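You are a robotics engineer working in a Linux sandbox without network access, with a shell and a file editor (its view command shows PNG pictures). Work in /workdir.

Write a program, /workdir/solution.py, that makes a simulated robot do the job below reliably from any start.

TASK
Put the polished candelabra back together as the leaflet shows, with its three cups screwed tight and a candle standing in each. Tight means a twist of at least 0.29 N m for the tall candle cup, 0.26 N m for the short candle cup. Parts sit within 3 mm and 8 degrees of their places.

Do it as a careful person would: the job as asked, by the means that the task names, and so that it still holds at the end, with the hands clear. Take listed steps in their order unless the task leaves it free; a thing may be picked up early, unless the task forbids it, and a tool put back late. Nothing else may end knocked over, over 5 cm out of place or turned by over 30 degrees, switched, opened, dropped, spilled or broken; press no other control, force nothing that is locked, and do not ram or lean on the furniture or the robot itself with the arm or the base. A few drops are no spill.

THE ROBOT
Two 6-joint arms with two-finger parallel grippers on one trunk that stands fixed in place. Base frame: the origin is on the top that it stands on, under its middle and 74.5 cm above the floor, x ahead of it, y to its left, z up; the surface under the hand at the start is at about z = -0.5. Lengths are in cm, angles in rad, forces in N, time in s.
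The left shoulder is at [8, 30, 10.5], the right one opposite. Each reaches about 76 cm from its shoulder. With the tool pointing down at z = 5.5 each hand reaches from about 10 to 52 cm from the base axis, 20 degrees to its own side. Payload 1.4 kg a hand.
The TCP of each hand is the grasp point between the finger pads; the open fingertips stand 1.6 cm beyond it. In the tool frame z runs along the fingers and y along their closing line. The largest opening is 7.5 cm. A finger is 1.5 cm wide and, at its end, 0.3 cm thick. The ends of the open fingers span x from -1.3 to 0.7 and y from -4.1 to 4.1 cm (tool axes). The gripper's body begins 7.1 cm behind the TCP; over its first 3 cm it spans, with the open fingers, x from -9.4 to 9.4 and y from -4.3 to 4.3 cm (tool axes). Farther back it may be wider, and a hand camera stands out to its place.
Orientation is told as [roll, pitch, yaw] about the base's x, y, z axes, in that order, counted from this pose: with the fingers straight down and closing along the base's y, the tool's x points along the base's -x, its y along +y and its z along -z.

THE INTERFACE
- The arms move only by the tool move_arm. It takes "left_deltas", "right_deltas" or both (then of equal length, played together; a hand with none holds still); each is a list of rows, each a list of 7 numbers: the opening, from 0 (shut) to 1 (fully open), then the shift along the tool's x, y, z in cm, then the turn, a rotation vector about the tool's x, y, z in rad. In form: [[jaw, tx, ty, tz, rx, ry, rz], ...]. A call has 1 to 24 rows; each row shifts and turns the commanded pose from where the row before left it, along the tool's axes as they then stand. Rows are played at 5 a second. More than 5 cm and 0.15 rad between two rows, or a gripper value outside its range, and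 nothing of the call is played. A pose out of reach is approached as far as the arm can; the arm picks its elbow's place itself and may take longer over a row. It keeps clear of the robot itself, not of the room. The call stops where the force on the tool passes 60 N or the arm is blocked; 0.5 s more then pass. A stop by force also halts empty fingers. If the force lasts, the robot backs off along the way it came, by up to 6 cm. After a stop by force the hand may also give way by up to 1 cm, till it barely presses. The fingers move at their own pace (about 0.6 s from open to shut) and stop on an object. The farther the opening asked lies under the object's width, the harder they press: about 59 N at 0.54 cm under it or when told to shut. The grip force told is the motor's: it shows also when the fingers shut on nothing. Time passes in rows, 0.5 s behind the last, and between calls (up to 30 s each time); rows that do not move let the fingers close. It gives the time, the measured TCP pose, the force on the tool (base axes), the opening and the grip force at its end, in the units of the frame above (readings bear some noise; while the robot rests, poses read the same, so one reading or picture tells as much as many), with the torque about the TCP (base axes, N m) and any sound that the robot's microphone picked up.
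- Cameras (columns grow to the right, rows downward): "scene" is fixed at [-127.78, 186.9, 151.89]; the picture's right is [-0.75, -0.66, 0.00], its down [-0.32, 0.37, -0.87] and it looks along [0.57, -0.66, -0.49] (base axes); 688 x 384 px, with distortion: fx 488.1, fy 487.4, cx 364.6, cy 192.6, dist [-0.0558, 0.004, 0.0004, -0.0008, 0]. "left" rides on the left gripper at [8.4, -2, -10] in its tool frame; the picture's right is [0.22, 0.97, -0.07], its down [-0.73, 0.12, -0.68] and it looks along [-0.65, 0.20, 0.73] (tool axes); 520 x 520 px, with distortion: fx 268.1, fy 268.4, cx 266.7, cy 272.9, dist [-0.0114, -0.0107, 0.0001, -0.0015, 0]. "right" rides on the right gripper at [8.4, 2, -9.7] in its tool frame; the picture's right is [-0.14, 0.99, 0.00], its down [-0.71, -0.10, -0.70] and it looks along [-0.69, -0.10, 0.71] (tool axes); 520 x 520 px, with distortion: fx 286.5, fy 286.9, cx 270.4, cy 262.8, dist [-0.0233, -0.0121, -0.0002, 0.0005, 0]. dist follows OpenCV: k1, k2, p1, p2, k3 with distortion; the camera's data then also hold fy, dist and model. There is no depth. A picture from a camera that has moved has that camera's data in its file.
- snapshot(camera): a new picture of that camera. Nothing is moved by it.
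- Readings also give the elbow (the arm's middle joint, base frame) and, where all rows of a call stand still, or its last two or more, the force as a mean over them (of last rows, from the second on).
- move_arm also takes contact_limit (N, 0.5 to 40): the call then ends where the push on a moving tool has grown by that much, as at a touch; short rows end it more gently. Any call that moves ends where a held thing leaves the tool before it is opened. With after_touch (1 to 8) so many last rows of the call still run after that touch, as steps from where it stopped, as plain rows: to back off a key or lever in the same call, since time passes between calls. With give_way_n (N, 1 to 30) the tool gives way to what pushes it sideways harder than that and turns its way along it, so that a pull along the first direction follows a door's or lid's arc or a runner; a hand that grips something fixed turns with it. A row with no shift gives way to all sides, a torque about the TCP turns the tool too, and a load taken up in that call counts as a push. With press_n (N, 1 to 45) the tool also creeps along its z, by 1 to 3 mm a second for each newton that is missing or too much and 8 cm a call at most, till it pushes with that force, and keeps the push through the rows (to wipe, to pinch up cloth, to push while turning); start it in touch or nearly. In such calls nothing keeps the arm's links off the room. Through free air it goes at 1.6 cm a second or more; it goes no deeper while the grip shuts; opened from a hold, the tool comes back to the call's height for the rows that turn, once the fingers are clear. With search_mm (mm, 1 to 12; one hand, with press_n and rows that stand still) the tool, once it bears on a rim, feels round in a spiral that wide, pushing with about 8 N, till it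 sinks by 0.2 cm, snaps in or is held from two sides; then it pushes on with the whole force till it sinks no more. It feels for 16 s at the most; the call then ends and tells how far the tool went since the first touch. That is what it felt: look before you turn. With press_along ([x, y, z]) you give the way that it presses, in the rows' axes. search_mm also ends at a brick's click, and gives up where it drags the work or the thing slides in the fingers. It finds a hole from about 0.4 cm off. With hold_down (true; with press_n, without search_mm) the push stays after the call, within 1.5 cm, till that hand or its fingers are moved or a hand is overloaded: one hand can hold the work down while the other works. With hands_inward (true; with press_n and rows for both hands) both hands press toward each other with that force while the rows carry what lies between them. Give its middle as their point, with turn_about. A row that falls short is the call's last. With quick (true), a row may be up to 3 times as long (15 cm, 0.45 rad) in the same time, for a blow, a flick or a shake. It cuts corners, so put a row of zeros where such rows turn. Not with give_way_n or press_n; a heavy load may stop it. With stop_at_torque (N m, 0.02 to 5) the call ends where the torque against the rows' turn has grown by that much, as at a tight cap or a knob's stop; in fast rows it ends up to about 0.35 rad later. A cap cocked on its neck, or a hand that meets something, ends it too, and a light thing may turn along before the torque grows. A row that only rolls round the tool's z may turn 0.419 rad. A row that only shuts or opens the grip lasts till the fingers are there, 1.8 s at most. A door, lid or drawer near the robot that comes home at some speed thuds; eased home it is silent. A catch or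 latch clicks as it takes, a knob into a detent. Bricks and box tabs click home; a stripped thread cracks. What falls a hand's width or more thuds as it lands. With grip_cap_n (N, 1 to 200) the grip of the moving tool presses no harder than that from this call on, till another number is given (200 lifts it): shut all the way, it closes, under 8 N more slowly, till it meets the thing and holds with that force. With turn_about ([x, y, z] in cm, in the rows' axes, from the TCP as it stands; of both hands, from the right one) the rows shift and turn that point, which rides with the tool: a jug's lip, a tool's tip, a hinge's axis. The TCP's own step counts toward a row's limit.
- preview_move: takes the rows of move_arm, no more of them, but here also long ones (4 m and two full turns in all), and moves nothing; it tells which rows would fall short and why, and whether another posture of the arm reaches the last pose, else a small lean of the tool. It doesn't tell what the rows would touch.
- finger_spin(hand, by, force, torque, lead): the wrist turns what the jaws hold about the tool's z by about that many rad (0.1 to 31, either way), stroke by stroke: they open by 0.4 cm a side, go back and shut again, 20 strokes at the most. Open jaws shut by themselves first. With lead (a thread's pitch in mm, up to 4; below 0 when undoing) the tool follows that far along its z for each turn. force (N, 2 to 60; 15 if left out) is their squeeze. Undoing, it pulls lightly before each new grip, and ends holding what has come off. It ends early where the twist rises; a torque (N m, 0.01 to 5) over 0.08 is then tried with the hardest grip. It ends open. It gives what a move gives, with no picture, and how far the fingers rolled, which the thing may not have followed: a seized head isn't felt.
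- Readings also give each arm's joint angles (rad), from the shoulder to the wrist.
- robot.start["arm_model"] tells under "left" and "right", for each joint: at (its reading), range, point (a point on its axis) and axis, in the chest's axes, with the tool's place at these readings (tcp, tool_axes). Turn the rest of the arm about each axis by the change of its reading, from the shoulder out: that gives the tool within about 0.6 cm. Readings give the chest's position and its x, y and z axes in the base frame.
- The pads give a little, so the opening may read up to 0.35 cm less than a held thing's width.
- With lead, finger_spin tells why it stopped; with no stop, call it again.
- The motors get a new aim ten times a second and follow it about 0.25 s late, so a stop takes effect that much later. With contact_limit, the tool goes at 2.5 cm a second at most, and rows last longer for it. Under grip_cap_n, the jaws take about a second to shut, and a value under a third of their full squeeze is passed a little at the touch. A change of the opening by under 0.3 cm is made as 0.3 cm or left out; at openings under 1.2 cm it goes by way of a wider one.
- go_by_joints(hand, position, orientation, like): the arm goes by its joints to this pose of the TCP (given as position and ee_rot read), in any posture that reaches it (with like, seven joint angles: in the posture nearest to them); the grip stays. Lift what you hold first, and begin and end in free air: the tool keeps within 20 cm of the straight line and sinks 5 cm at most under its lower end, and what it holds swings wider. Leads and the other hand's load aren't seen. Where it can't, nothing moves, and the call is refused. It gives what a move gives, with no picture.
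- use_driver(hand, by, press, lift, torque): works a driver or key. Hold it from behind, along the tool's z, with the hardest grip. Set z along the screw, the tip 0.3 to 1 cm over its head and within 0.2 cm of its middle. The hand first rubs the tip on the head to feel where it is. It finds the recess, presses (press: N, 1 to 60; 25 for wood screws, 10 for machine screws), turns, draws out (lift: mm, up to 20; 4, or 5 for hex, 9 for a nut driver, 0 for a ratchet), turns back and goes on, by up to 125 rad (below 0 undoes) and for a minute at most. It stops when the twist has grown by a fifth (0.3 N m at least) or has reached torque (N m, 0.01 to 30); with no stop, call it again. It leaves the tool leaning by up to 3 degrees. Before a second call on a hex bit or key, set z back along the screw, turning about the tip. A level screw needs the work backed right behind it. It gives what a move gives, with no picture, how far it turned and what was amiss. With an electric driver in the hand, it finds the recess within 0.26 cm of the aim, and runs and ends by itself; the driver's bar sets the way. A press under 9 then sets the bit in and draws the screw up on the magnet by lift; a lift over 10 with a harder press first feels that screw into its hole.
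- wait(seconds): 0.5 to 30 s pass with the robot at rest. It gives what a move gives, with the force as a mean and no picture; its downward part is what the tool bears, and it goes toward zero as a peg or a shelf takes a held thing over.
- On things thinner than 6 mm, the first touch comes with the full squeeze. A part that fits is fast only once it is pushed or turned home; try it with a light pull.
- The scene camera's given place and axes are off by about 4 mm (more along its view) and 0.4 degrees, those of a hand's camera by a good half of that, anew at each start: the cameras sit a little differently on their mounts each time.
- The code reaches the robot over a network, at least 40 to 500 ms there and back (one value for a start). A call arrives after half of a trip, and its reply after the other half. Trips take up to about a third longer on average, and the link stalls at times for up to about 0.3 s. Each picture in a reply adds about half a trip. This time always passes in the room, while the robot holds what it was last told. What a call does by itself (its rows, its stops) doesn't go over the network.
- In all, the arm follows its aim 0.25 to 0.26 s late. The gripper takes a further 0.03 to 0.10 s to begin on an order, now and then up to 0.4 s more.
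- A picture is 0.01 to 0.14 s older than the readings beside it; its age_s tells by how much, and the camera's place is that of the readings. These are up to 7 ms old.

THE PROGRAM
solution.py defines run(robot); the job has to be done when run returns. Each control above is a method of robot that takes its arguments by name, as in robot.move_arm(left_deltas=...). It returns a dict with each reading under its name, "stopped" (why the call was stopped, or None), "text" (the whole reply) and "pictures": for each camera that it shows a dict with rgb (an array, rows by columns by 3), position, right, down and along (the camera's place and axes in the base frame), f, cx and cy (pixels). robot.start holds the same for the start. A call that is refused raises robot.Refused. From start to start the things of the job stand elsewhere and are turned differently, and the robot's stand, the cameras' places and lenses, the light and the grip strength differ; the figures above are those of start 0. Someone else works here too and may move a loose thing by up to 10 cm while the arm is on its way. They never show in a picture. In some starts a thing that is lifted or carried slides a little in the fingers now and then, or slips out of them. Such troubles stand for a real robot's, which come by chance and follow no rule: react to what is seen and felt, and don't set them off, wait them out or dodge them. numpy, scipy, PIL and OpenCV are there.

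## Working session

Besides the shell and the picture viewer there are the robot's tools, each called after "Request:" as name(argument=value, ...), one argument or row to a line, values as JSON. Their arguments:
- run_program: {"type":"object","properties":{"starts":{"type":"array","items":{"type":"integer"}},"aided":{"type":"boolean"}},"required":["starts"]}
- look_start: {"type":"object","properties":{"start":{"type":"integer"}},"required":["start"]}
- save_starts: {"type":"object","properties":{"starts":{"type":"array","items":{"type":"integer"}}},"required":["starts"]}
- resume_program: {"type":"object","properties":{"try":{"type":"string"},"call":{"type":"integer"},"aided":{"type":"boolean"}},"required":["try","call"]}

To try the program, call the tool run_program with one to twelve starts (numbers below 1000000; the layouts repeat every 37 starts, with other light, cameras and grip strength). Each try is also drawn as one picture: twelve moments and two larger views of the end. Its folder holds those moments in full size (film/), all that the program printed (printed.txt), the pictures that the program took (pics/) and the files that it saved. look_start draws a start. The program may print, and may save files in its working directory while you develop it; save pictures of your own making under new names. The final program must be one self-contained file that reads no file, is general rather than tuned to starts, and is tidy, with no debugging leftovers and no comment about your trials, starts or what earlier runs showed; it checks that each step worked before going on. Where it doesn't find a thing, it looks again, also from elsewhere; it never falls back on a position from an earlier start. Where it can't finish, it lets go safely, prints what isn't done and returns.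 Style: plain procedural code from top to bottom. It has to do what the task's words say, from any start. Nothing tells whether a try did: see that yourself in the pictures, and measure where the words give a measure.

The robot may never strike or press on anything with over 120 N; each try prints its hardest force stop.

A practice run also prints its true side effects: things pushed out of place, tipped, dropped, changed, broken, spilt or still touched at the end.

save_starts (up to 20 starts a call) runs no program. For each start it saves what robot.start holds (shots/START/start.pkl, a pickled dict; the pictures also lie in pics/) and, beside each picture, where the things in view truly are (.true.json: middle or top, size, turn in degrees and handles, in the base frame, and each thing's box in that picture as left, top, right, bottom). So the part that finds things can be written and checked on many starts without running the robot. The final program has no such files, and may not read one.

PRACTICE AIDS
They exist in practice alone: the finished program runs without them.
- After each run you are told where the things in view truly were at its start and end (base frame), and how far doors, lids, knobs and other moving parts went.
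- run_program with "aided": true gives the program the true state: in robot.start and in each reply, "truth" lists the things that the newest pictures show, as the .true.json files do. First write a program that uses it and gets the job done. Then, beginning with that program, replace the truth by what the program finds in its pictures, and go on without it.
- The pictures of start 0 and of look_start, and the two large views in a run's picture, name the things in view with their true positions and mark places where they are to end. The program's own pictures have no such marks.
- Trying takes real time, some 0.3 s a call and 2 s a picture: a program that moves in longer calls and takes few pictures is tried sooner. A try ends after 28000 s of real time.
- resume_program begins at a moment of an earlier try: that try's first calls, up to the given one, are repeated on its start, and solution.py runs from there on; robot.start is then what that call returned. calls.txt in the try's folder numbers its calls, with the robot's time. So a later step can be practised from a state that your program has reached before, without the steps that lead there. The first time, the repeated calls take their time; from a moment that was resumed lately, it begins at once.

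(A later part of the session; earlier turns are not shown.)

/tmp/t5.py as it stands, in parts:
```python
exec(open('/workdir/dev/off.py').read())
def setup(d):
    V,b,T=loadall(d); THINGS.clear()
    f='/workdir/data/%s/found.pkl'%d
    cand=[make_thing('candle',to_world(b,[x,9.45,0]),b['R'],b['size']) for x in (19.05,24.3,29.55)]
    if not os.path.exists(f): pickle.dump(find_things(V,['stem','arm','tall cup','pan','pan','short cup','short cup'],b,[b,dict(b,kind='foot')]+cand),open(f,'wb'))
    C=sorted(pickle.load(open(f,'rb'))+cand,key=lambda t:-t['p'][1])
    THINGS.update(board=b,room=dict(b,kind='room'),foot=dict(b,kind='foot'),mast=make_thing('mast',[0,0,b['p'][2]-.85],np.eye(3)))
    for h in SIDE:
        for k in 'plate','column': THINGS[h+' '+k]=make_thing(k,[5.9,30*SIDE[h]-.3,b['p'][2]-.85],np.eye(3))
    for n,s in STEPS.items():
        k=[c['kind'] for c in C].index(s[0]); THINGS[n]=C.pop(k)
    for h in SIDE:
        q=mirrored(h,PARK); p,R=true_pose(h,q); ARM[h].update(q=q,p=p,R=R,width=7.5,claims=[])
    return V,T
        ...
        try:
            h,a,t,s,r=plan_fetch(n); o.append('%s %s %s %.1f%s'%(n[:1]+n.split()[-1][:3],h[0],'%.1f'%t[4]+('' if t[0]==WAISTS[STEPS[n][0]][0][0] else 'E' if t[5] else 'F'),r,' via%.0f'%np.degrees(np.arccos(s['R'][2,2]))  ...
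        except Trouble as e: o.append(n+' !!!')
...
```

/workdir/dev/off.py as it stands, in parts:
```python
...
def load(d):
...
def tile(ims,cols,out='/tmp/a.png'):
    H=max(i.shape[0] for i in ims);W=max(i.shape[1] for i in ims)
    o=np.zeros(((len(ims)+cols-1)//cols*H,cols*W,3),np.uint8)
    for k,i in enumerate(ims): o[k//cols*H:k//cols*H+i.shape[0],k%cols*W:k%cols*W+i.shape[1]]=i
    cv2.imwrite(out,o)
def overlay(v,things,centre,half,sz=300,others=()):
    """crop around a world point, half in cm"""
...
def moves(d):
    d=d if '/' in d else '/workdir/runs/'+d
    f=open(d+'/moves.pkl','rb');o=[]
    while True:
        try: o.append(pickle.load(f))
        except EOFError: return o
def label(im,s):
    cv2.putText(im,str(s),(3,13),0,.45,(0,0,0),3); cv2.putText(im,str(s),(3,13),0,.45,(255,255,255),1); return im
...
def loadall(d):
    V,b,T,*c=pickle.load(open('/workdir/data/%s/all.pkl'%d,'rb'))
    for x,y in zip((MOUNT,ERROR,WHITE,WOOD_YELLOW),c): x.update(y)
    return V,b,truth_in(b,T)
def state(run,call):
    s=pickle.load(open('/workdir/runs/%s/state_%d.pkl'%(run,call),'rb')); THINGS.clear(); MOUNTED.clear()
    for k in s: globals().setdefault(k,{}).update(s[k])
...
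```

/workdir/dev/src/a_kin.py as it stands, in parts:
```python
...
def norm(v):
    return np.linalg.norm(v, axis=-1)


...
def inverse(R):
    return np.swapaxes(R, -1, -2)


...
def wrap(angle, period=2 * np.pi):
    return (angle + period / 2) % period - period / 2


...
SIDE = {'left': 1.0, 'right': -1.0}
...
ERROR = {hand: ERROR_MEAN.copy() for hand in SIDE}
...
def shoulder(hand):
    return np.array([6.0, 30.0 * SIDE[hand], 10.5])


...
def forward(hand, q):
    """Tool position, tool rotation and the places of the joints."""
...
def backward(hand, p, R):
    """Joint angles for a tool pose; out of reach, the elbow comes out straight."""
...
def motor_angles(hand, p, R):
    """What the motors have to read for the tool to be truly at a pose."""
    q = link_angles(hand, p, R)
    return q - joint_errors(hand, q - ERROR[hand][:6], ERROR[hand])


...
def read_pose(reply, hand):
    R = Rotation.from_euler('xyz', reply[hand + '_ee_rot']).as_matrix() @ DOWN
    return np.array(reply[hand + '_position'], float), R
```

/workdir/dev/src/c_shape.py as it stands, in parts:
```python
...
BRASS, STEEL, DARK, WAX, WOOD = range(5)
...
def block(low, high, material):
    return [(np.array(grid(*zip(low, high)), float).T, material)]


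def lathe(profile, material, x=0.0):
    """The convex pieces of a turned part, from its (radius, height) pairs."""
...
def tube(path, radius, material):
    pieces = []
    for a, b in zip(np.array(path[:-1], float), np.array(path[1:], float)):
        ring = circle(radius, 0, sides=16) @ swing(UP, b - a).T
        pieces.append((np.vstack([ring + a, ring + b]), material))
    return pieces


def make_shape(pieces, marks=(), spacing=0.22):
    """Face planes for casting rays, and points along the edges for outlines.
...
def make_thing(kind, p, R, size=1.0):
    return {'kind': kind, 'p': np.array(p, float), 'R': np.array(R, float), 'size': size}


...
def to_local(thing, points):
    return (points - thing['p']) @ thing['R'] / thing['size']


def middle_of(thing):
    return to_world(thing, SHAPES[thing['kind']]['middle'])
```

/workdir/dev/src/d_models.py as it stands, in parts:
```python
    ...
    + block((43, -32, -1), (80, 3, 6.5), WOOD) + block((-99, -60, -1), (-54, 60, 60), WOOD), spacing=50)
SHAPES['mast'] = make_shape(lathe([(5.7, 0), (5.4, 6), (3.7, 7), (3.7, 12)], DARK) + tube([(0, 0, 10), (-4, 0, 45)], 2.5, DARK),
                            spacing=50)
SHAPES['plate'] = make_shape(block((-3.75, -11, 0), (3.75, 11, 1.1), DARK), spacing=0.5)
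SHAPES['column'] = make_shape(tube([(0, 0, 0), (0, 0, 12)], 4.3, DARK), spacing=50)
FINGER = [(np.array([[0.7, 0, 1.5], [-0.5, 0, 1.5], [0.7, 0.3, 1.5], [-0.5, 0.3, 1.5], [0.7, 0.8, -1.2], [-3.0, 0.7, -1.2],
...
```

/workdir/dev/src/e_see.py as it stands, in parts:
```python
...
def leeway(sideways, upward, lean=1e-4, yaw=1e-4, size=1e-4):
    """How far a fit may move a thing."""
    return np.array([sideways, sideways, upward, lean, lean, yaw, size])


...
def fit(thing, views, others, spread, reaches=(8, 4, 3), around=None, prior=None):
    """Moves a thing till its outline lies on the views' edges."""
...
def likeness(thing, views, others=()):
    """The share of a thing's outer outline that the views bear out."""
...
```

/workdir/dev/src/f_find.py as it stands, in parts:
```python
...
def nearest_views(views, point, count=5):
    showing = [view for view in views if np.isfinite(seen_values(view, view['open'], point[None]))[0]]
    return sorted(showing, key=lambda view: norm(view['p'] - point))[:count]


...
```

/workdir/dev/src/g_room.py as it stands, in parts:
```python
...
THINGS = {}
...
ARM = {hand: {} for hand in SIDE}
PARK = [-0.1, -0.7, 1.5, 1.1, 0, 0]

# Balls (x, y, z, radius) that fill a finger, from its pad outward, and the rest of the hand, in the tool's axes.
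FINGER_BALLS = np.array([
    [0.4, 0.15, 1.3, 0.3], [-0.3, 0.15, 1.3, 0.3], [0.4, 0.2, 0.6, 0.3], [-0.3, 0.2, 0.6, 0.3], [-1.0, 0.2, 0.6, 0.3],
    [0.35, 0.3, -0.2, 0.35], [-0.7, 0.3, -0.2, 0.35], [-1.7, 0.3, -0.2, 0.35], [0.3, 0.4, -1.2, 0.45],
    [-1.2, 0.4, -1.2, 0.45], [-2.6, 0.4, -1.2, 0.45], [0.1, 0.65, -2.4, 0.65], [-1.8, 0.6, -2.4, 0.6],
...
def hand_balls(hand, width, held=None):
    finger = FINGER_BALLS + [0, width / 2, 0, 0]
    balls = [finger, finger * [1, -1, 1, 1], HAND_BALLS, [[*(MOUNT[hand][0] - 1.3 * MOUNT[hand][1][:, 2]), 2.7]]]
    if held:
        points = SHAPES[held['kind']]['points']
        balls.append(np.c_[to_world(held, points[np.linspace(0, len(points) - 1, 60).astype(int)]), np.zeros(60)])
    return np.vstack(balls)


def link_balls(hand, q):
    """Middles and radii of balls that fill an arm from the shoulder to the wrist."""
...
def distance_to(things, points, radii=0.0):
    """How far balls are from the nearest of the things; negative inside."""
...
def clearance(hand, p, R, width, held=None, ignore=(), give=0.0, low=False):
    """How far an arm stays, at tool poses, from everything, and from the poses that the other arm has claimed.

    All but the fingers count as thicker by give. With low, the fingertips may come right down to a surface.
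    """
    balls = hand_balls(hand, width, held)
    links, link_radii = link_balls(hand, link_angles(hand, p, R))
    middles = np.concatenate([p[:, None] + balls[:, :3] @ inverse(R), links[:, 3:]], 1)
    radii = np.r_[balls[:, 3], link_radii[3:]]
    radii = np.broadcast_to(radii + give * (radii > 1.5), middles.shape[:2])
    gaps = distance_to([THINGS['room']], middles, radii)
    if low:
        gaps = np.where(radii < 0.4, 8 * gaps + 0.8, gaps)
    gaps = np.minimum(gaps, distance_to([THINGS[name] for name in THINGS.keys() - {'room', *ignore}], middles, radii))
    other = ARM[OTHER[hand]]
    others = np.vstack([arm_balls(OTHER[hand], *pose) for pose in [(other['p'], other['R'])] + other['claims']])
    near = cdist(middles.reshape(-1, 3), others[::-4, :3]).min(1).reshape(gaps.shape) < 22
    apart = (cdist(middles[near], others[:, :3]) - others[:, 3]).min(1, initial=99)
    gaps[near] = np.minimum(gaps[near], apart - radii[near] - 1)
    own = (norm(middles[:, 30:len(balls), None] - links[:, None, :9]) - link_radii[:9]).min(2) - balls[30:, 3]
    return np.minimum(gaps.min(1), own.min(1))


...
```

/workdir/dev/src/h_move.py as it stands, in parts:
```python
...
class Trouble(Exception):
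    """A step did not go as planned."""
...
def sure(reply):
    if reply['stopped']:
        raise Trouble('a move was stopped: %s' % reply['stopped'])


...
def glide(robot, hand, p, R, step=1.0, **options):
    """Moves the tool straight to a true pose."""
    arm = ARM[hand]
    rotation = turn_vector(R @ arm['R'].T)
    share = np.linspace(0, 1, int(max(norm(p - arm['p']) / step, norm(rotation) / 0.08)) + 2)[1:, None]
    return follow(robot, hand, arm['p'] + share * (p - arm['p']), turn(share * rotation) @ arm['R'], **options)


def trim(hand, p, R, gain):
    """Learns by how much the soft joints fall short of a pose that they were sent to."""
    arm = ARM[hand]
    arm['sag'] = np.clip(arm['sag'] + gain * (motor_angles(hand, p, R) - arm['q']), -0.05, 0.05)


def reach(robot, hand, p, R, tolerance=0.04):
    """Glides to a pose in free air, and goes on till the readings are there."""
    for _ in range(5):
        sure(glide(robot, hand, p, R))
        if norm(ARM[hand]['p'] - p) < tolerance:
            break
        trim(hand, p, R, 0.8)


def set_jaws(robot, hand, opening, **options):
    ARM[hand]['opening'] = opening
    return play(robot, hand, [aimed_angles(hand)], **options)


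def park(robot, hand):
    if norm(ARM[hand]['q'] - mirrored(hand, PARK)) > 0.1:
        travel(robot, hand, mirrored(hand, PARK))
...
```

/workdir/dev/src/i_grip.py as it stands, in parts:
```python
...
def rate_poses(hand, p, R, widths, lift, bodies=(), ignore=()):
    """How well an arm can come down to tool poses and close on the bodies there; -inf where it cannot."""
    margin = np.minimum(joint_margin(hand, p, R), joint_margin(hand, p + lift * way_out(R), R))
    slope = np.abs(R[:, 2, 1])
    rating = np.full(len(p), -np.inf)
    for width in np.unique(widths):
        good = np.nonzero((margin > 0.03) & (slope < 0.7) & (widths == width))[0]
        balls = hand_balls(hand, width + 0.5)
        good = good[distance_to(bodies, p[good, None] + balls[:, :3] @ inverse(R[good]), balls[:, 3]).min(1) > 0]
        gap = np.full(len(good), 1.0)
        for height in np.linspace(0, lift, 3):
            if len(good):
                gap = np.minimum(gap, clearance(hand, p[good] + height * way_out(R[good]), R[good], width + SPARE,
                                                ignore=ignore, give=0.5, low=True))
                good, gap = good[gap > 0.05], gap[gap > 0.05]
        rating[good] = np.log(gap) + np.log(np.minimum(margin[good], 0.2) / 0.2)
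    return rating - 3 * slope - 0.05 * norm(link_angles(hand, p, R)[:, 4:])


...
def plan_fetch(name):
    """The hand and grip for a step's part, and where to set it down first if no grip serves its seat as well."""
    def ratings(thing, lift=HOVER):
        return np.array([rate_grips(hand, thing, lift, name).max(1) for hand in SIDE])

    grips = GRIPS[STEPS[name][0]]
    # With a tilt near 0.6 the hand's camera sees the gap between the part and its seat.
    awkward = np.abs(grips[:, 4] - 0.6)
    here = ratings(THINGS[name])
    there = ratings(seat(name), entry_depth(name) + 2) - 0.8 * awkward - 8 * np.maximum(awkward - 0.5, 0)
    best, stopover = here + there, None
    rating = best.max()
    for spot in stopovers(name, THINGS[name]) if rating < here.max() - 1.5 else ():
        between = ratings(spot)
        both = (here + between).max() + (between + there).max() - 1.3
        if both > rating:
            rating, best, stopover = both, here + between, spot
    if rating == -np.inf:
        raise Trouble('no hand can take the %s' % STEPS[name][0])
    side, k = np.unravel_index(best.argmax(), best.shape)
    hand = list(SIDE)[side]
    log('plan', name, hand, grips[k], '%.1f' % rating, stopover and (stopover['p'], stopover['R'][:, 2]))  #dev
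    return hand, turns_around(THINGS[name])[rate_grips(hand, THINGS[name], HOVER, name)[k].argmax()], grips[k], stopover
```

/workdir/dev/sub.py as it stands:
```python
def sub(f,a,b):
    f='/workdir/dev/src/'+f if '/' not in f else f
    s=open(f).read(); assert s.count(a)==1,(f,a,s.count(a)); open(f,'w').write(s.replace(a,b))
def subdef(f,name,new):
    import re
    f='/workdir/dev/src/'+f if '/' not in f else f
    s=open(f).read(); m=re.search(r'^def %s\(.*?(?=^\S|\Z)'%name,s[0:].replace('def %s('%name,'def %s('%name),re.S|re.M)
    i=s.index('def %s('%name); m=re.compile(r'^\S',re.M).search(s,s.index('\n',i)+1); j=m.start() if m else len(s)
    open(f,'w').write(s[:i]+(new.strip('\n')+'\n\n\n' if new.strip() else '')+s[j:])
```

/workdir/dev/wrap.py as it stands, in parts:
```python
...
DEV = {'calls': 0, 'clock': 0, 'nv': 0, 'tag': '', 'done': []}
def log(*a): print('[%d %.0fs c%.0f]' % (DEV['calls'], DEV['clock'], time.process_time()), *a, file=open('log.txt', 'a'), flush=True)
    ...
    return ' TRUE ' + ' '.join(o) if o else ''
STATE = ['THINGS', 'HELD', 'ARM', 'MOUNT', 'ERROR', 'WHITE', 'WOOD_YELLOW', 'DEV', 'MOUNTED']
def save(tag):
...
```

```bash
cd /workdir/dev; cat > /tmp/k1.py <<'E'
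exec(open('/workdir/dev/off.py').read())
import re
state('016_start2',38)
for h in SIDE: ERROR[h]=np.zeros(24)
D=pickle.load(open('/workdir/runs/018_start2/prev.pkl','rb'))
def boxd(P,lo,hi): 
    d=np.maximum(lo-P,P-hi); return norm(np.maximum(d,0))+np.minimum(d.max(-1),0)
S=[]
for h,w,P,R,t in D:
    m=re.search(r'\(row (\d+): ([^;]*);',t)
    k=16 if not m else int(m.group(1))-8
    if m and 'body' not in m.group(2): continue
    rows=[int(x) for x in re.findall(r'\d+',t.split('(')[0])]
    if k<1:
        continue
    balls=hand_balls(h,w); balls[-1,3]=1.5
    out={}
    for nm,i in (('free',k-1),):
        M=P[i]+balls[:,:3]@R.T; q=backward(h,P[i],R); L,Lr=link_balls(h,q)
        g={}
        for s in (1,-1): g['plate%d'%(s*SIDE[h])]=boxd(M,np.array([2.2,30*s-11,-5]),np.array([9.7,30*s+11,5.]))-balls[:,3]
        g['mast']=distance_to([make_thing('mast',[0,0,0],np.eye(3))],M,balls[:,3])
        g['col']=np.min([distance_to([make_thing('column',[6,30*s,0],np.eye(3))],M,balls[:,3]) for s in (1,-1)],0)
        o=(norm(M[:,None]-L[None,:9])-Lr[:9])-balls[:,3:]; g['own%d'%o.min(0).argmin()]=o.min(1)
        srt=sorted(g,key=lambda x:g[x].min())
        S.append((k<16,srt[0][:4],g[srt[0]].min(),'%s %s k%d '%(h[0],P[i].round(1),k)+' '.join('%s %.1f #%d %s'%(x,g[x].min(),g[x].argmin(),M[g[x].argmin()].round(1)) for x in srt[:2])))
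for s in sorted(S):
    if s[0] or s[2]<1.2: print(int(s[0]),s[3])
E
OMP_NUM_THREADS=1 python3 /tmp/k1.py
```

```text
0 l [14.1 -1.3  1. ] k16 mast -1.6 #52 [ 4.2  0.3 14.9] own8 8.9 #52 [ 4.2  0.3 14.9]
0 r [10.2  0.5  1. ] k16 mast -1.2 #55 [ 1.5 -2.9 12.3] own8 6.7 #52 [14.1  3.8 17.4]
0 r [ 11.4 -11.8   1. ] k16 mast -1.1 #42 [ 5.7 -3.3  6.1] plate1 4.4 #0 [ 10.4 -14.3   0.1]
0 r [ 9.3 12.8  1. ] k16 mast -0.6 #55 [ 1.4  4.3 10.1] plate-1 3.1 #10 [10.2 15.5  3.8]
0 l [10.4 -7.8  1. ] k16 mast -0.5 #54 [ 1.  -5.2  9.2] plate-1 7.6 #39 [ 10.5 -10.6   7.5]
0 r [12.7  4.3  1. ] k16 mast -0.3 #20 [4.4 1.4 7.2] own8 6.1 #52 [ 9.   6.  17.7]
0 r [12.5 -3.9  1. ] k16 mast -0.1 #41 [4.8 0.5 7.4] own8 7.5 #52 [ 9.1 -4.7 17.8]
0 l [9.1 6.5 1. ] k16 mast 0.2 #55 [ 0.   5.4 11.3] own8 6.5 #52 [13.3  2.9 17.3]
0 l [ 12.3 -12.7   1. ] k16 mast 0.3 #55 [ 5.5 -2.8  7.6] plate-1 3.6 #22 [ 10.5 -15.2   1.2]
0 l [ 15.5 -14.6   1. ] k16 mast 0.3 #52 [ 5.8 -5.2 11.6] plate-1 2.4 #13 [ 10.7 -16.3   3.4]
0 l [15.2 -7.3  1. ] k16 mast 0.3 #55 [ 4.3 -3.5  8.4] own8 9.2 #52 [16.1  0.3 16.4]
0 r [11. -1.  1.] k16 mast 0.4 #43 [ 6.3 -1.1 11.1] own8 7.4 #52 [11.3 -2.6 18.1]
0 r [15.  -5.8  1. ] k16 mast 0.5 #43 [ 6.7 -2.9  8. ] own8 7.4 #52 [ 7.9 -4.  16.6]
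0 l [14.1  7.3  1. ] k16 mast 0.5 #42 [4.8 6.4 7.7] plate1 7.1 #38 [10.7 10.8  5.6]
0 l [14.7  2.4  1. ] k16 mast 0.5 #20 [ 6.8 -1.4  6.8] own8 6.3 #52 [11.9  0.1 17.8]
0 r [13.2 -4.7  1. ] k16 mast 0.7 #20 [ 4.6 -4.7  7.3] plate1 7.7 #50 [10.8 -9.6  8. ]
0 r [7.6 7.2 1. ] k16 mast 0.8 #55 [ 3.9 -5.2  8. ] plate-1 6.5 #20 [ 6.9 13.3 10. ]
0 l [13.3 -6.9  1. ] k16 mast 0.8 #55 [ 4.5 -4.  11.2] own8 8.9 #52 [17.8  0.2 16. ]
0 r [13.3 -5.2  1. ] k16 mast 0.9 #55 [ 5.9 -1.5 13.2] own8 6.7 #52 [20.3 -4.7 16.7]
0 r [13.1  8.9  1. ] k16 mast 0.9 #54 [0.9 8.3 4.9] plate-1 4.5 #18 [10.7 13.5  6. ]
0 r [11.3 -4.2  1. ] k16 mast 1.0 #50 [ 6.2 -4.9  8.3] plate1 6.1 #54 [  1.7 -10.9   6. ]
0 l [7.5 3.5 1. ] k16 mast 1.1 #0 [5.1 5.  0.4] plate1 7.1 #47 [14.  10.7  2.3]
0 r [11.9 -3.7  1. ] k16 mast 1.2 #41 [5.9 0.  9.1] own8 7.2 #52 [12.6 -5.  18.1]
0 r [12.8 -0.4  1. ] k16 mast 1.2 #17 [ 7.8 -0.4  5.8] own8 7.2 #52 [10.5  3.1 17.7]
0 r [  7.3 -41.9   1. ] k16 plate1 -0.6 #8 [  9.4 -40.9   4.1] own0 1.1 #55 [ -0.2 -36.3  12.4]
0 l [ 11.4 -20.2   1. ] k16 plate-1 -0.3 #0 [  9.6 -19.   -0.4] col 0.1 #55 [  6.9 -24.2  13.3]
0 r [ 7.9 12.1  1. ] k16 plate-1 0.1 #40 [10.4 19.1  5.7] col 4.1 #42 [ 9.6 20.   9.3]
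0 r [ 10.4 -39.6   1. ] k16 plate1 0.2 #21 [  8.  -41.5  -0.6] own2 2.4 #55 [  9.7 -41.4  15.6]
0 l [11.2 42.6  1. ] k16 plate1 0.2 #0 [ 8.  41.5  0. ] own1 3.7 #55 [13.5 39.1 14.1]
0 r [ 14.2 -42.4   1. ] k16 plate1 0.5 #34 [ 10.1 -41.8   4.7] own0 5.1 #39 [ 11.2 -41.7   7.7]
0 l [15.  -7.4  1. ] k16 plate-1 0.6 #44 [  9.2 -16.3   5.6] mast 4.1 #36 [ 9.9 -8.2  2.4]
0 r [ 10.4 -42.6   1. ] k16 plate1 0.7 #32 [  9.6 -42.3   4.5] own0 4.5 #54 [ 17.2 -36.9  10.2]
0 r [11.2 16.4  1. ] k16 plate-1 0.7 #0 [10.7 19.1  0.3] col 5.9 #17 [12.3 18.8  6.9]
0 l [10.2  8.9  1. ] k16 plate1 0.8 #45 [10.2 16.8  6.9] own0 2.6 #52 [15.9 21.4 11.3]
0 l [16.  15.7  1. ] k16 plate1 0.8 #17 [11.7 19.   5.2] mast 3.3 #55 [4.6 9.2 5.1]
0 l [13.8 16.2  1. ] k16 plate1 0.9 #36 [10.7 17.7  5.3] own0 4.2 #48 [13.1 18.9  9.4]
1 r [11.8 -6.5  5.8] k4 mast -2.9 #52 [ 2.4  0.9 18.1] own8 5.2 #52 [ 2.4  0.9 18.1]
1 r [ 8.4 -8.5  5.8] k4 mast -1.7 #43 [ 3.4 -1.  12.5] own8 4.2 #52 [ 6.9  0.5 20.4]
1 l [ 9.7 -9.3  7. ] k1 mast -1.5 #52 [ 0.5 -4.5 20.7] plate-1 7.9 #4 [ 11.  -11.6   8.3]
1 r [10.  -2.9  6.6] k2 mast -1.4 #20 [ 1.6 -0.9 12.8] own8 6.1 #52 [ 7.7 -0.8 23.5]
1 r [13.6 -6.8  2.2] k13 mast -1.2 #20 [ 4.1 -3.2  5.3] own8 6.1 #52 [ 7.1 -0.6 16.8]
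1 r [ 7.2 -2.   4.6] k7 mast -1.1 #1 [ 4.1 -2.2  5. ] plate1 4.0 #55 [ 11.8 -15.4   8.6]
1 r [ 9.3 -0.7  3.8] k9 mast -1.1 #41 [ 2.5  2.6 11.4] own8 7.7 #52 [ 7.4 -4.1 20.5]
1 r [14.3 -1.1  4.2] k8 mast -1.0 #42 [ 4.8  0.6 10.5] own8 7.1 #52 [ 5.9 -2.4 19.1]
1 l [8.8 4.6 5.4] k5 mast -0.7 #48 [ 4.9  1.7 12.9] own8 6.2 #52 [ 4.9  2.8 22. ]
1 r [10.3 -8.5  5.4] k5 mast -0.6 #20 [ 3.9 -1.3 10.2] own8 5.3 #52 [10.1 -1.1 20.9]
1 l [7.9 2.6 5.8] k4 mast -0.4 #48 [ 4.   3.7 13.7] own8 8.3 #52 [ 4.3  8.7 21.4]
1 l [13.1  2.   1.8] k14 mast -0.4 #55 [0.6 6.5 5.2] own8 8.6 #52 [ 8.1  5.4 17.9]
1 r [ 9.  -1.8  4.2] k8 mast 0.1 #17 [ 4.9 -0.5  9.6] own8 8.4 #52 [ 7.2 -6.1 20.7]
1 r [16.1  4.1  4.2] k8 mast 0.4 #44 [6.  2.1 9.4] own8 9.5 #52 [ 6.9 -3.4 16.7]
1 l [ 9.6 -7.6  2.2] k13 mast 0.6 #38 [ 5.2 -4.9  6.2] plate-1 2.9 #20 [  3.7 -15.3   6.4]
1 r [16.8 14.5  4.6] k7 mast 1.0 #55 [7.3 3.5 2.3] plate-1 1.5 #18 [10.  16.5  6. ]
1 r [  7.9 -14.8   3.4] k10 mast 1.2 #20 [ 5.9 -4.7  5.8] plate1 2.8 #21 [ 10.3 -16.    2.8]
1 r [ 10.8 -10.7   5.4] k5 own0 -0.9 #55 [  9.2 -24.1  11.5] col 0.9 #55 [  9.2 -24.1  11.5]
1 l [15.1 37.7  2.6] k12 own0 -0.6 #54 [12.2 33.  14.1] col 0.6 #55 [12.3 29.1 13. ]
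1 l [11.3 12.2  7. ] k1 own0 -0.2 #55 [ 7.7 23.4 14. ] col 1.0 #55 [ 7.7 23.4 14. ]
1 l [11.4 16.   3. ] k11 own0 -0.1 #55 [10.  24.1 14. ] col 1.4 #55 [10.  24.1 14. ]
1 l [14.2 42.7  6.6] k2 own0 0.7 #50 [ 7.7 39.3 11.7] plate1 0.9 #9 [10.6 41.8  5.6]
1 l [16.1 17.3  5. ] k6 own0 1.0 #41 [ 7.7 21.4 10.4] plate1 3.3 #20 [ 5.7 15.1  6.7]
1 l [15.9 34.5  1.4] k15 own0 1.4 #54 [15.  30.7 13.5] plate1 1.6 #14 [12.3 36.   5. ]
1 l [15.9 35.3  6.6] k2 own1 -0.2 #55 [ 8.6 34.5 18.2] col 4.7 #55 [ 8.6 34.5 18.2]
1 r [ 14.1 -31.4   6.2] k3 own1 0.0 #54 [ 11.4 -29.   18.4] plate1 2.4 #21 [ 12.4 -34.5   5.4]
1 l [14.3 39.7  6.6] k2 own1 0.4 #55 [ 5.7 35.6 16.5] col 3.0 #55 [ 5.7 35.6 16.5]
1 r [ 15.7 -33.6   7. ] k1 own2 -1.3 #55 [  8.6 -34.   19.9] col 4.3 #32 [ 14.5 -37.    7.9]
1 l [13.4 25.4  7. ] k1 own2 -0.4 #55 [ 9.3 26.4 20. ] col 2.0 #0 [12.1 27.4  5.3]
1 l [ 8.9 42.3  5.4] k5 plate1 0.2 #0 [ 9.2 39.3  5.5] own0 3.5 #10 [ 6.4 40.4  8. ]
1 r [11.4 18.4  6.2] k3 plate-1 0.4 #0 [10.  20.9  5.6] col 4.1 #1 [10.5 21.2  5.9]
1 r [ 11.6 -19.8   5.8] k4 plate1 0.4 #21 [  9.5 -22.4   5.7] own0 1.8 #35 [ 10.8 -21.9  10.6]
1 l [ 7.1 17.1  6.6] k2 plate1 0.5 #22 [ 7.8 19.4  5.8] own0 2.5 #39 [ 2.5 20.2 10.8]
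1 l [  8.4 -16.3   6.6] k2 plate-1 0.6 #21 [  8.7 -19.4   5.9] mast 4.2 #50 [  5.8 -12.1  14. ]
1 l [12.7 19.9  3.8] k9 plate1 0.8 #31 [ 9.9 22.4  6.2] own0 1.4 #40 [ 5.7 21.1  9.2]
1 r [ 15.  -16.4   3.4] k10 plate1 0.8 #13 [ 10.9 -19.9   5.4] own0 2.6 #44 [  5.9 -18.4  10.2]
1 r [ 12.9 -40.4   7. ] k1 plate1 0.8 #21 [ 10.2 -38.5   6. ] own0 1.4 #38 [ 10.1 -38.   12.8]
1 l [  8.3 -18.3   6.2] k3 plate-1 0.8 #21 [  7.6 -21.8   6.1] col 3.8 #21 [  7.6 -21.8   6.1]
1 r [14.7 -8.5  5.8] k4 plate1 0.8 #55 [  6.5 -20.7   7.3] own0 2.4 #55 [  6.5 -20.7   7.3]
1 r [  8.2 -13.5   4.2] k8 plate1 1.0 #33 [  9.9 -17.6   5.6] own0 4.0 #48 [ 10.2 -17.9  11.7]
1 r [12.6 -7.1  3. ] k11 plate1 1.0 #55 [  7.3 -20.1   7.5] own0 2.8 #55 [  7.3 -20.1   7.5]
1 r [ 7.4 13.8  5. ] k6 plate-1 1.2 #7 [ 6.8 17.5  5.3] col 4.1 #20 [ 9.7 21.2 12.5]
1 r [ 14.5 -40.8   3. ] k11 plate1 1.6 #32 [ 11.9 -39.1   5.4] own0 1.8 #48 [ 13.  -38.1  11.4]
1 r [11.  -9.9  4.2] k8 plate1 1.6 #39 [ 10.5 -16.6   6.3] own0 3.1 #52 [ 15.2 -21.8  15.8]
1 l [11.2 12.8  6.2] k3 plate1 1.8 #36 [ 8.4 17.9  7.3] own0 2.0 #45 [ 5.9 19.1 11.6]
1 r [  8.8 -12.    4.6] k7 plate1 1.8 #38 [  6.1 -17.3   7.5] mast 4.0 #7 [ 8.5 -9.1  6.4]
1 r [  7.4 -14.3   5.8] k4 plate1 1.8 #5 [  6.6 -16.9   5.7] own0 3.7 #17 [  6.9 -18.4  10.9]
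```

```bash
cd /workdir/dev; sed -i 's/        g={}/        g={}; g["Lmast"]=distance_to([make_thing("mast",[0,0,0],np.eye(3))],L,Lr); oh=OTHER[h]; OL,OLr=link_balls(oh,ARM[oh]["q"]); g["Loth"]=(cdist(L,OL)-OLr).min(1)-Lr; g["Lown"]=np.r_[np.full(10,99),(cdist(L[10:],L[:4])-Lr[:4]).min(1)-Lr[10:]]/; s/srt\[:2\]/srt[:3]/; s/if s\[0\] or s\[2\]<1.2/if s[0] and s[2]>0.55/' /tmp/k1.py; OMP_NUM_THREADS=1 python3 /tmp/k1.py
```

```text
1 r [  7.9 -14.8   3.4] k10 Lmast 0.7 #12 [  5.2 -12.    4.6] mast 1.2 #20 [ 5.9 -4.7  5.8] plate1 2.8 #21 [ 10.3 -16.    2.8]
1 l [14.2 42.7  6.6] k2 own0 0.7 #50 [ 7.7 39.3 11.7] plate1 0.9 #9 [10.6 41.8  5.6] col 1.4 #54 [11.9 33.7 15.4]
1 l [16.1 17.3  5. ] k6 own0 1.0 #41 [ 7.7 21.4 10.4] Lmast 2.7 #12 [12.8 14.   5.1] plate1 3.3 #20 [ 5.7 15.1  6.7]
1 l [15.9 34.5  1.4] k15 own0 1.4 #54 [15.  30.7 13.5] plate1 1.6 #14 [12.3 36.   5. ] col 2.7 #54 [15.  30.7 13.5]
1 l [  8.4 -16.3   6.6] k2 plate-1 0.6 #21 [  8.7 -19.4   5.9] Lmast 1.5 #8 [  7.4 -13.1   6.9] mast 4.2 #50 [  5.8 -12.1  14. ]
1 l [12.7 19.9  3.8] k9 plate1 0.8 #31 [ 9.9 22.4  6.2] own0 1.4 #40 [ 5.7 21.1  9.2] Lmast 1.5 #12 [10.6 15.7  3.7]
1 r [ 15.  -16.4   3.4] k10 plate1 0.8 #13 [ 10.9 -19.9   5.4] own0 2.6 #44 [  5.9 -18.4  10.2] Lmast 3.8 #12 [ 12.8 -19.9   5.8]
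1 r [ 12.9 -40.4   7. ] k1 plate1 0.8 #21 [ 10.2 -38.5   6. ] own0 1.4 #38 [ 10.1 -38.   12.8] col 3.5 #38 [ 10.1 -38.   12.8]
1 l [  8.3 -18.3   6.2] k3 plate-1 0.8 #21 [  7.6 -21.8   6.1] Lmast 2.4 #8 [  8.5 -14.6   5.8] col 3.8 #21 [  7.6 -21.8   6.1]
1 r [14.7 -8.5  5.8] k4 plate1 0.8 #55 [  6.5 -20.7   7.3] own0 2.4 #55 [  6.5 -20.7   7.3] col 3.5 #55 [  6.5 -20.7   7.3]
1 r [  8.2 -13.5   4.2] k8 plate1 1.0 #33 [  9.9 -17.6   5.6] own0 4.0 #48 [ 10.2 -17.9  11.7] mast 4.7 #0 [  7.9 -10.2   3.6]
1 r [12.6 -7.1  3. ] k11 plate1 1.0 #55 [  7.3 -20.1   7.5] own0 2.8 #55 [  7.3 -20.1   7.5] col 4.1 #55 [  7.3 -20.1   7.5]
1 r [ 14.5 -40.8   3. ] k11 plate1 1.6 #32 [ 11.9 -39.1   5.4] own0 1.8 #48 [ 13.  -38.1  11.4] col 4.2 #48 [ 13.  -38.1  11.4]
1 r [11.  -9.9  4.2] k8 plate1 1.6 #39 [ 10.5 -16.6   6.3] own0 3.1 #52 [ 15.2 -21.8  15.8] col 4.2 #52 [ 15.2 -21.8  15.8]
1 l [11.2 12.8  6.2] k3 plate1 1.8 #36 [ 8.4 17.9  7.3] own0 2.0 #45 [ 5.9 19.1 11.6] col 4.3 #42 [ 2.9 19.2 11. ]
1 r [  8.8 -12.    4.6] k7 plate1 1.8 #38 [  6.1 -17.3   7.5] mast 4.0 #7 [ 8.5 -9.1  6.4] own0 4.2 #48 [  3.7 -17.1   9.8]
1 r [  7.4 -14.3   5.8] k4 plate1 1.8 #5 [  6.6 -16.9   5.7] own0 3.7 #17 [  6.9 -18.4  10.9] mast 4.0 #37 [  5.5 -10.3  11.1]
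```

```bash
cd /workdir/dev; grep -v '^\[38' ../runs/016_start2/log.txt | cut -c1-330 | head -30; cat > /tmp/e.py <<'E'
exec(open('/workdir/dev/off.py').read())
for r in '016_start2','016_start8','016_start9':
    o=[]
    for n,name,kw,aim,rep in moves(r):
        h='left' if 'left_deltas' in kw else 'right'
        o.append('%d:%.2f'%(n,norm(read_pose(rep,h)[0]-aim[h][0])))
    print(r,' '.join(o))
E
python3 /tmp/e.py
```

```text
[41 104s c24] pick look stem 16 0.87 [ 0.14  0.04 -0.  ] [ 0.  -0.   0.9]
[47 111s c24] SAID stopped in row 1 (left hand): the force on the tool passed its limit at 60 N (the readings are from after the stop) (hand on the robot's body); the commanded pose is now the measured one stops so far: 1, the hardest at 60 N stopped in row 1 (left hand): the force on the tool passed its limit at 60 N (the readi
[47 111s c24] TROUBLE stem a move was stopped: stopped in row 1 (left hand): the force on the tool passed its limit at 60 N (the readings are from after the stop) (hand on the robot's body); the commanded pose is now the measured one
[48 113s c24] SAID None stops so far: 1, the hardest at 60 N
[49 115s c24] SAID None stops so far: 1, the hardest at 60 N
[50 117s c24] SAID None stops so far: 1, the hardest at 60 N
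[51 120s c24] SAID None stops so far: 1, the hardest at 60 N
[52 122s c24] SAID None stops so far: 1, the hardest at 60 N
[53 126s c24] SAID None stops so far: 1, the hardest at 60 N
[55 130s c24] SAID None stops so far: 1, the hardest at 60 N
[57 133s c24] SAID None stops so far: 1, the hardest at 60 N
[59 136s c24] SAID None stops so far: 1, the hardest at 60 N
[61 142s c24] SAID None stops so far: 1, the hardest at 60 N
[63 146s c24] SAID None stops so far: 1, the hardest at 60 N
[65 149s c24] SAID None stops so far: 1, the hardest at 60 N
[67 154s c24] SAID None stops so far: 1, the hardest at 60 N
[68 158s c24] SAID None stops so far: 1, the hardest at 60 N
[70 162s c24] SAID None stops so far: 1, the hardest at 60 N
[72 164s c24] SAID None stops so far: 1, the hardest at 60 N
[74 168s c24] SAID None stops so far: 1, the hardest at 60 N
[76 174s c24] SAID None stops so far: 1, the hardest at 60 N
[78 178s c25] SAID None stops so far: 1, the hardest at 60 N
[80 182s c25] SAID None stops so far: 1, the hardest at 60 N
[82 186s c25] SAID None stops so far: 1, the hardest at 60 N
[82 186s c25]    foot [-0.02 -0.01 -0.04] [ 0.  -0.   0.1] 0.66 yaw 0.6
[82 186s c25] candle 0.84 [19.13  9.48 -0.1 ] [ 0. -0.  1.]
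[82 186s c25] candle 0.84 [24.36  9.48 -0.03] [ 0.   -0.01  1.  ]
[82 186s c25] candle 0.88 [29.56  9.45 -0.12] [-0.   -0.01  1.  ]
[82 186s c37] found stem [9.52 7.58 2.7 ] [-0.01 -0.    1.  ]
[82 186s c37] found arm [41.52 31.74  2.19] [-0.    0.01  1.  ]
016_start2 1:0.19 2:0.46 3:0.20 4:0.32 5:0.24 7:0.19 9:0.25 11:0.19 13:0.13 15:0.20 17:0.16 19:0.15 21:0.34 22:0.13 24:0.24 26:0.28 28:0.16 30:0.20 32:0.22 34:0.15 36:0.07 38:0.14 39:0.40 40:0.06 42:0.06 43:0.52 44:0.88 45:1.27 46:1.38 47:1.92 48:0.68 49:0.16 50:0.84 51:0.43 52:0.23 53:0.58 55:0.73 57:0.39 59:0.53 61:0.49 63:0.48 65:0.73 67:0.54 68:0.21 70:0.42 72:0.42 74:0.45 76:0.21 78:0.42 80:0.17 82:0.16 83:0.57 84:0.69 85:0.53 87:0.48 88:0.83 89:1.46 90:2.30 91:2.33 92:2.39 94:2.45 95:2.51 96:2.58 97:2.66 98:2.72 99:2.72
016_start8 1:0.15 2:0.23 3:0.15 4:0.27 5:0.16 7:0.12 9:0.21 11:0.12 13:0.11 15:0.06 17:0.16 19:0.15 21:0.09 22:0.13 24:0.14 26:0.23 28:0.11 30:0.06 32:0.18 34:0.18 36:0.04 38:0.27 39:0.21 40:0.15 42:0.12 43:0.17 44:0.15 45:0.21 46:0.17 48:0.13 49:0.13 50:0.13 51:0.21
016_start9 1:0.19 2:0.40 3:0.19 4:0.20 5:0.10 7:0.12 9:0.15 11:0.22 13:0.17 15:0.05 17:0.21 19:0.20 21:0.27 22:0.12 24:0.13 26:0.30 28:0.14 30:0.14 32:0.12 34:0.15 36:0.22 38:0.22 39:0.26 40:0.11 42:0.13 43:0.17 44:0.30 45:0.19 46:0.11 47:0.15 49:0.29 50:0.20 51:0.15 52:0.18
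```

```bash
cd /workdir/dev; cat > /tmp/e.py <<'E'
exec(open('/workdir/dev/off.py').read())
for d in '0 1 2 3 4 5 6 7 8 9 10 11'.split():
    V,b,T=loadall(d); o=[]
    for h in SIDE:
        column = make_thing('column', [*shoulder(h)[:2], b['p'][2]-.85], np.eye(3))
        pl=fit(dict(column,kind='plate'),V,[column],leeway(.5,.5,yaw=.01),(8,5,3)); o+=[pl['p']-column['p']*[1,1,0],'%.2f'%likeness(pl,V,[column]),ERROR[h][18:21]]
    print(d,'%.2f'%(b['p'][2]-.85),*o)
print([m[4]['text'] for m in moves('016_start2') if m[0]==89][0])
E
OMP_NUM_THREADS=1 python3 /tmp/e.py
```

```text
0 -0.31 [-0.44 -0.73 -0.15] 0.58 [ 0.87 -0.56 -0.18] [ 0.21 -0.58 -0.47] 0.72 [-0.84 -0.47  0.03]
1 -0.44 [-0.14 -0.46 -0.31] 0.70 [ 0.03  0.   -0.12] [-0.12 -0.01 -0.47] 0.63 [-0.46 -0.22 -0.05]
2 -0.29 [-0.36 -0.43 -0.1 ] 0.71 [0.33 0.   0.09] [-0.16 -0.17 -0.35] 0.70 [-0.07 -0.3  -0.2 ]
3 -0.03 [-0.27 -0.21  0.19] 0.68 [ 0.22 -0.12 -0.13] [-0.3   0.4   0.15] 0.64 [ 0.01 -0.14 -0.07]
4 -0.51 [-0.13  0.28 -0.34] 0.67 [-0.48  0.52  0.2 ] [-0.27  0.53 -0.45] 0.74 [ 0.59 -0.11 -0.36]
5 -0.32 [ 0.32 -0.02 -0.16] 0.68 [-0.57  0.13 -0.17] [-0.03  0.51 -0.12] 0.69 [ 0.36  0.25 -0.09]
6 0.37 [-0.46 -0.75  0.49] 0.72 [ 0.88 -0.44  0.1 ] [-0.1  -0.13  0.48] 0.79 [0.18 0.05 0.08]
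7 -0.76 [-0.24 -0.87 -0.84] 0.73 [ 0.79 -0.43 -0.28] [ 0.38 -0.72 -0.93] 0.80 [-1.04 -0.4   0.16]
8 -0.62 [ 0.12 -0.07 -0.58] 0.65 [-0.49  0.39 -0.12] [-0.29  0.23 -0.66] 0.72 [ 0.37  0.02 -0.12]
9 -0.65 [-0.25 -0.58 -0.52] 0.74 [ 0.2  -0.35  0.02] [-0.17 -0.3  -0.64] 0.79 [-0.2  -0.04 -0.04]
10 -0.88 [ 0.23 -0.3  -0.97] 0.74 [ 0.14 -0.01 -0.29] [ 0.44 -0.09 -1.02] 0.77 [-0.36 -0.21 -0.26]
11 0.04 [ 0.07 -0.48  0.49] 0.74 [-0.21  0.26  0.17] [-0.46  0.57  0.24] 0.64 [ 1.08  0.18 -0.39]
clock: 208.9
left_position: [9.56, 7.16, 3.68]
left_ee_rot: [0.023, -0.635, -1.267]
left_ft_force: [-0.9, 0.0, 0.0]
left_ft_torque: [0.02, 0.01, 0.02]
left_gripper_width: 5.2
left_grasp_force: 0.1
left_joint angles: [1.494, -0.532, 0.0, 2.648, 0.407, 1.728, 0.185]
left_elbow: [5.12, 41.41, 33.3]
left hand out of reach, approached as far as the arm can: row 1 (row 1: the arm would meet the robot's body; short by 0.7 cm and 0.035 rad)
right_position: [25.66, -32.0, 40.0]
right_ee_rot: [-0.023, -1.234, -0.073]
right_ft_force: [-0.2, -1.2, -0.2]
right_ft_torque: [-0.01, 0.0, 0.03]
right_gripper_width: 7.5
right_grasp_force: 0.0
right_joint angles: [-0.105, -0.696, 0.0, 1.499, 1.105, 1.564, -0.01]
right_elbow: [-8.91, -28.41, 30.79]
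left joints allow a turn about the tool's z of: [0.0, -1.92]
chest position: [-0.0, 0.02, 10.51]
chest axes: [[1.0, 0.0, 0.0], [0.0, 1.0, 0.0], [0.0, 0.0, 1.0]]
stops so far: 1, the hardest at 60 N
```

```bash
cd /workdir/dev; cat > /tmp/e.py <<'E'
exec(open('/workdir/dev/sub.py').read())
sub('d_models.py',"""SHAPES['mast'] = make_shape(lathe([(5.7, 0), (5.4, 6), (3.7, 7), (3.7, 12)], DARK) + tube([(0, 0, 10), (-4, 0, 45)], 2.5, DARK),
                            spacing=50)""","""SHAPES['mast'] = make_shape(lathe([(5.6, 0), (5.4, 7), (3.7, 8), (3.3, 12)], DARK) + tube([(0, 0, 10), (-4, 0, 45)], 2.2, DARK),
                            spacing=50)""")
sub('d_models.py',"SHAPES['column']","SHAPES['plinth'] = make_shape(block((-3.75, -11, -2), (3.75, 11, 5.3), DARK), spacing=50)\nSHAPES['column']")
sub('g_room.py',"MOUNT[hand][1][:, 2]), 2.7]]]","MOUNT[hand][1][:, 2]), 2.1]]]")
sub('g_room.py',"""PARK = [-0.1, -0.7, 1.5, 1.1, 0, 0]
""","""PARK = [-0.1, -0.7, 1.5, 1.1, 0, 0]
SHUNNED = []

# The robot keeps its hands, as they are read, out of these.
STAND = [make_thing('mast', [0, 0, 0], np.eye(3))] + [make_thing('plinth', shoulder(hand) * [1, 1, 0], np.eye(3)) for hand in SIDE]
""")
sub('g_room.py',"""    gaps = np.minimum(gaps, distance_to([THINGS[name] for name in THINGS.keys() - {'room', *ignore}], middles, radii))
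""","""    things = [THINGS[name] for name in THINGS.keys() - {'room', *ignore}]
    things += [dict(THINGS[side + ' plate'], kind='plinth') for side in SIDE]
    gaps = np.minimum(gaps, distance_to(things, middles, radii))
""")
sub('g_room.py',"""    return np.minimum(gaps.min(1), own.min(1))
""","""    read_p, read_R, _ = forward(hand, motor_angles(hand, p, R))
    barred = distance_to(STAND, read_p[:, None] + balls[:, :3] @ inverse(read_R), balls[:, 3] + give / 2)
    return np.hstack([gaps, own, barred]).min(1)
""")
subdef('h_move.py','reach','''
def reach(robot, hand, p, R, tolerance=0.04):
    """Glides to a pose in free air, and goes on till the readings are there."""
    allowed = 1.3
    for _ in range(5):
        sure(glide(robot, hand, p, R))
        miss = norm(ARM[hand]['p'] - p)
        if miss < tolerance:
            break
        if miss > allowed:
            SHUNNED.append((hand, p, R))
            ARM[hand]['sag'] = np.zeros(6)
            raise Trouble('the %s arm is held back' % hand)
        allowed = max(0.35, 0.7 * miss)
        trim(hand, p, R, 0.8)
''')
sub('i_grip.py',"""    return rating - 3 * slope""","""    for shunned_hand, shunned_p, shunned_R in SHUNNED:
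        rating -= 4 * (shunned_hand == hand) * (norm(p - shunned_p) < 3) * (norm(norm(R - shunned_R)) < 0.6)
    return rating - 3 * slope""")
sub('/workdir/dev/wrap.py',"'DEV', 'MOUNTED']","'DEV', 'MOUNTED']")
sub('i_grip.py',"""    log('plan', name, hand, grips[k], '%.1f' % rating, stopover and (stopover['p'], stopover['R'][:, 2]))  #dev""","""    DEV['rating'] = rating; log('plan', name, hand, grips[k], '%.1f' % rating, stopover and (stopover['p'], stopover['R'][:, 2]))  #dev""")
E
python3 /tmp/e.py; python3 - <<'E'
s=open('/tmp/t5.py').read()
s=s.replace("h,a,t,s,r=plan_fetch(n);","h,a,t,s=plan_fetch(n); r=DEV['rating'];").replace("def setup(d):","DEV={}\ndef log(*a): pass\ndef setup(d):")
s=s.replace("""        for k in 'plate','column': THINGS[h+' '+k]=make_thing(k,[5.9,30*SIDE[h]-.3,b['p'][2]-.85],np.eye(3))""","""        column = make_thing('column', [*shoulder(h)[:2], b['p'][2]-.85], np.eye(3)); pl=fit(dict(column,kind='plate'),V,[column],leeway(.5,.1,yaw=.01),(8,5,3))
        THINGS.update({h+' plate':pl,h+' column':dict(pl,kind='column')})""")
open('/tmp/t5.py','w').write(s)
E
cp /tmp/t5.py /tmp/t4.py /workdir/dev/
export OMP_NUM_THREADS=1; (python3 /tmp/t5.py 0 1 2 3 4 5 > /tmp/o1 2>&1 & python3 /tmp/t5.py 6 7 8 9 10 11 > /tmp/o2 2>&1; wait; cat /tmp/o1 /tmp/o2)
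```

```text
0 sste r 0.6 -0.2 | aarm l 0.5 -0.8 | tcup l 0.6 -0.0 | lpan l 0.6 -0.0 | rpan r 0.3 -1.1 | left cup !!! | rcup r 1.5 -1.8 via87 | lcan r 0.8 -0.2 | mcan r 0.6 -0.0 | rcan r 0.6 -0.0 6s [0.0]
1 sste r 0.6 -0.3 | aarm l 0.6 -0.7 | tcup r 0.6 -0.0 | lpan l 0.6 -0.1 | rpan l 0.7 -0.2 | lcup l 0.9 -0.3 | right cup !!! | lcan r 0.7 -0.1 | mcan r 0.6 -0.0 | rcan r 0.6 -0.0 3s [0.0]
2 sste l 0.6 -0.4 | aarm l 0.6 -0.7 | tcup l 0.6 -0.0 | lpan l 0.6 -0.0 | rpan r 0.7 -0.9 | lcup l 0.8 -0.2 | rcup r 1.1 -0.6 | lcan l 0.7 -0.1 | mcan l 0.8 -0.2 | rcan r 0.6 -0.0 3s [0.0]
3 sste r 0.6 -0.4 | aarm l 0.6 -0.7 | tcup r 0.6 -0.1 | lpan r 0.6 -0.0 | rpan l -0.4 -2.4 via0 | lcup l 1.0 -0.3 | rcup r 1.1 -0.9 | lcan r 0.8 -0.2 | mcan r 0.6 -0.0 | rcan r 0.6 -0.0 4s [0.0]
4 sste l -2.0 -1.9 via92 | aarm l 0.3 -1.0 | tcup l 0.6 -0.0 | lpan l 0.6 -0.1 | rpan r 0.6 -0.1 | lcup l 0.8 -0.3 | rcup r 0.8 -0.3 | lcan l 0.7 -0.1 | mcan r 0.7 -0.2 | rcan r 0.6 -0.0 6s [0.0]
5 sste l 0.6 -0.3 | aarm l 0.6 -0.7 | tcup l 0.6 -0.0 | lpan r 0.6 -0.0 | rpan r 0.1 -1.1 | lcup r 0.7 -0.3 | rcup r 0.8 -0.4 | lcan r 0.6 -0.0 | mcan r 0.6 -0.0 | rcan r 0.6 -0.0 4s [0.0]
6 sste l 0.6 -0.2 | aarm l 0.6 -0.6 | tcup r 0.6 -0.0 | lpan r 0.6 -0.0 | rpan r 0.3 -0.5 | lcup l -1.5 -1.6 via80 | rcup r 2.1 -1.6 via79 | lcan r 0.7 -0.1 | mcan r 0.6 -0.0 | rcan r 0.6 -0.0 8s [0.0]
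7 sste l 0.6 -0.3 | aarm l 0.6 -0.6 | tcup l -1.2 -2.0 via68 | lpan r 0.6 -0.0 | rpan l 0.6 -0.2 | lcup l 1.1 -0.4 | rcup r 1.0 -0.4 | lcan r 0.6 -0.0 | mcan r 0.6 -0.0 | rcan r 0.6 -0.0 8s [0.0]
8 sste l 0.6 -0.2 | aarm l 0.6 -0.7 | tcup l 0.6 -0.0 | lpan l 0.6 -0.0 | rpan r 0.6 -0.1 | lcup l 0.7 -0.7 | rcup l 1.0 -0.9 | lcan r 0.6 -0.0 | mcan r 0.6 -0.0 | rcan r 0.6 -0.0 3s [0.0]
9 sste r 0.6 -0.2 | aarm l 0.6 -0.7 | tcup l 0.6 -0.0 | lpan r 0.6 -0.1 | rpan r 0.7 -0.2 | lcup l -0.6 -1.6 via0 | rcup r 1.1 -1.0 | lcan r 0.8 -0.2 | mcan r 0.6 -0.0 | rcan r 0.6 -0.0 6s [0.0]
10 sste l 0.6 -0.2 | aarm l 0.6 -0.6 | tcup l 0.6 -0.0 | lpan l 0.6 -0.0 | rpan r 0.8 -1.7 | lcup r -0.9 -2.9 via87 | rcup r 1.4 -1.8 via87 | lcan r 0.7 -0.1 | mcan r 0.6 -0.0 | rcan r 0.6 -0.0 8s [0.0]
11 sste r 0.6 -0.3 | aarm l 0.6 -0.7 | tcup l -1.6F -4.4 via107 | lpan l 0.6 -0.0 | rpan r 0.2 -1.4 | lcup l 0.9 -0.3 | rcup r 1.1 -1.1 | lcan r 0.8 -0.2 | mcan r 0.6 -0.1 | rcan r 0.6 -0.0 8s [0.0]
```

```bash
cd /workdir/dev; cat > /tmp/e.py <<'E'
exec(open('/tmp/t5.py').read())
ims=[]
for d,n in [('0','left cup'),('1','right cup'),('11','tall cup'),('10','left cup'),('7','tall cup'),('4','stem')]:
    V,T=setup(d); th=THINGS[n]; side='left' if th['p'][1]>0 else 'right'
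    print(d,n,middle_of(th),'board',to_local(THINGS['board'],middle_of(th)),'plate',to_local(THINGS[side+' plate'],middle_of(th)),th['R'][:,2],[ (t['centre'],t['tilt']) for t in T if t['kind']==th['kind'] and norm(t['c']-middle_of(th))<3])
    for v in nearest_views(V,middle_of(th),2): ims.append(label(overlay(v,[th],middle_of(th),12,330),d+n))
tile(ims,4)
E
OMP_NUM_THREADS=1 python3 /tmp/e.py
```

```text
0 left cup [14.35 23.82  1.  ] board [-20.3  -19.09   0.46] plate [ 8.9  -5.42  1.22] [-0.32 -0.95  0.06] [([15.1, 24.2, 0.9], 87)]
1 right cup [ 12.67 -21.82   0.87] board [ 18.7  -22.12   0.46] plate [6.84 8.14 1.34] [-0.67  0.7   0.24] [([13.2, -21.6, 0.9], 78)]
11 tall cup [ 9.57 -9.23  2.18] board [ 15.27 -20.75   1.25] plate [ 4.08 20.19  1.98] [-0.93  0.21 -0.3 ] [([10.3, -9.4, 1.8], 108)]
10 left cup [12.52 18.49  0.6 ] board [-21.46 -18.53   0.63] plate [  6.26 -11.21   1.54] [ 0.29 -0.95  0.05] [([12.6, 18.9, 0.5], 87)]
7 tall cup [11.32 -4.09  1.22] board [ -2.68 -20.17   1.1 ] plate [ 5.36 26.53  2.12] [-0.92 -0.12  0.37] [([11.5, -3.4, 1.3], 67)]
4 stem [12.22 21.12  1.05] board [-11.4  -23.58   0.73] plate [ 6.48 -9.1   1.43] [-1.   -0.01 -0.04] [([12.7, 20.7, 1.1], 96)]
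```

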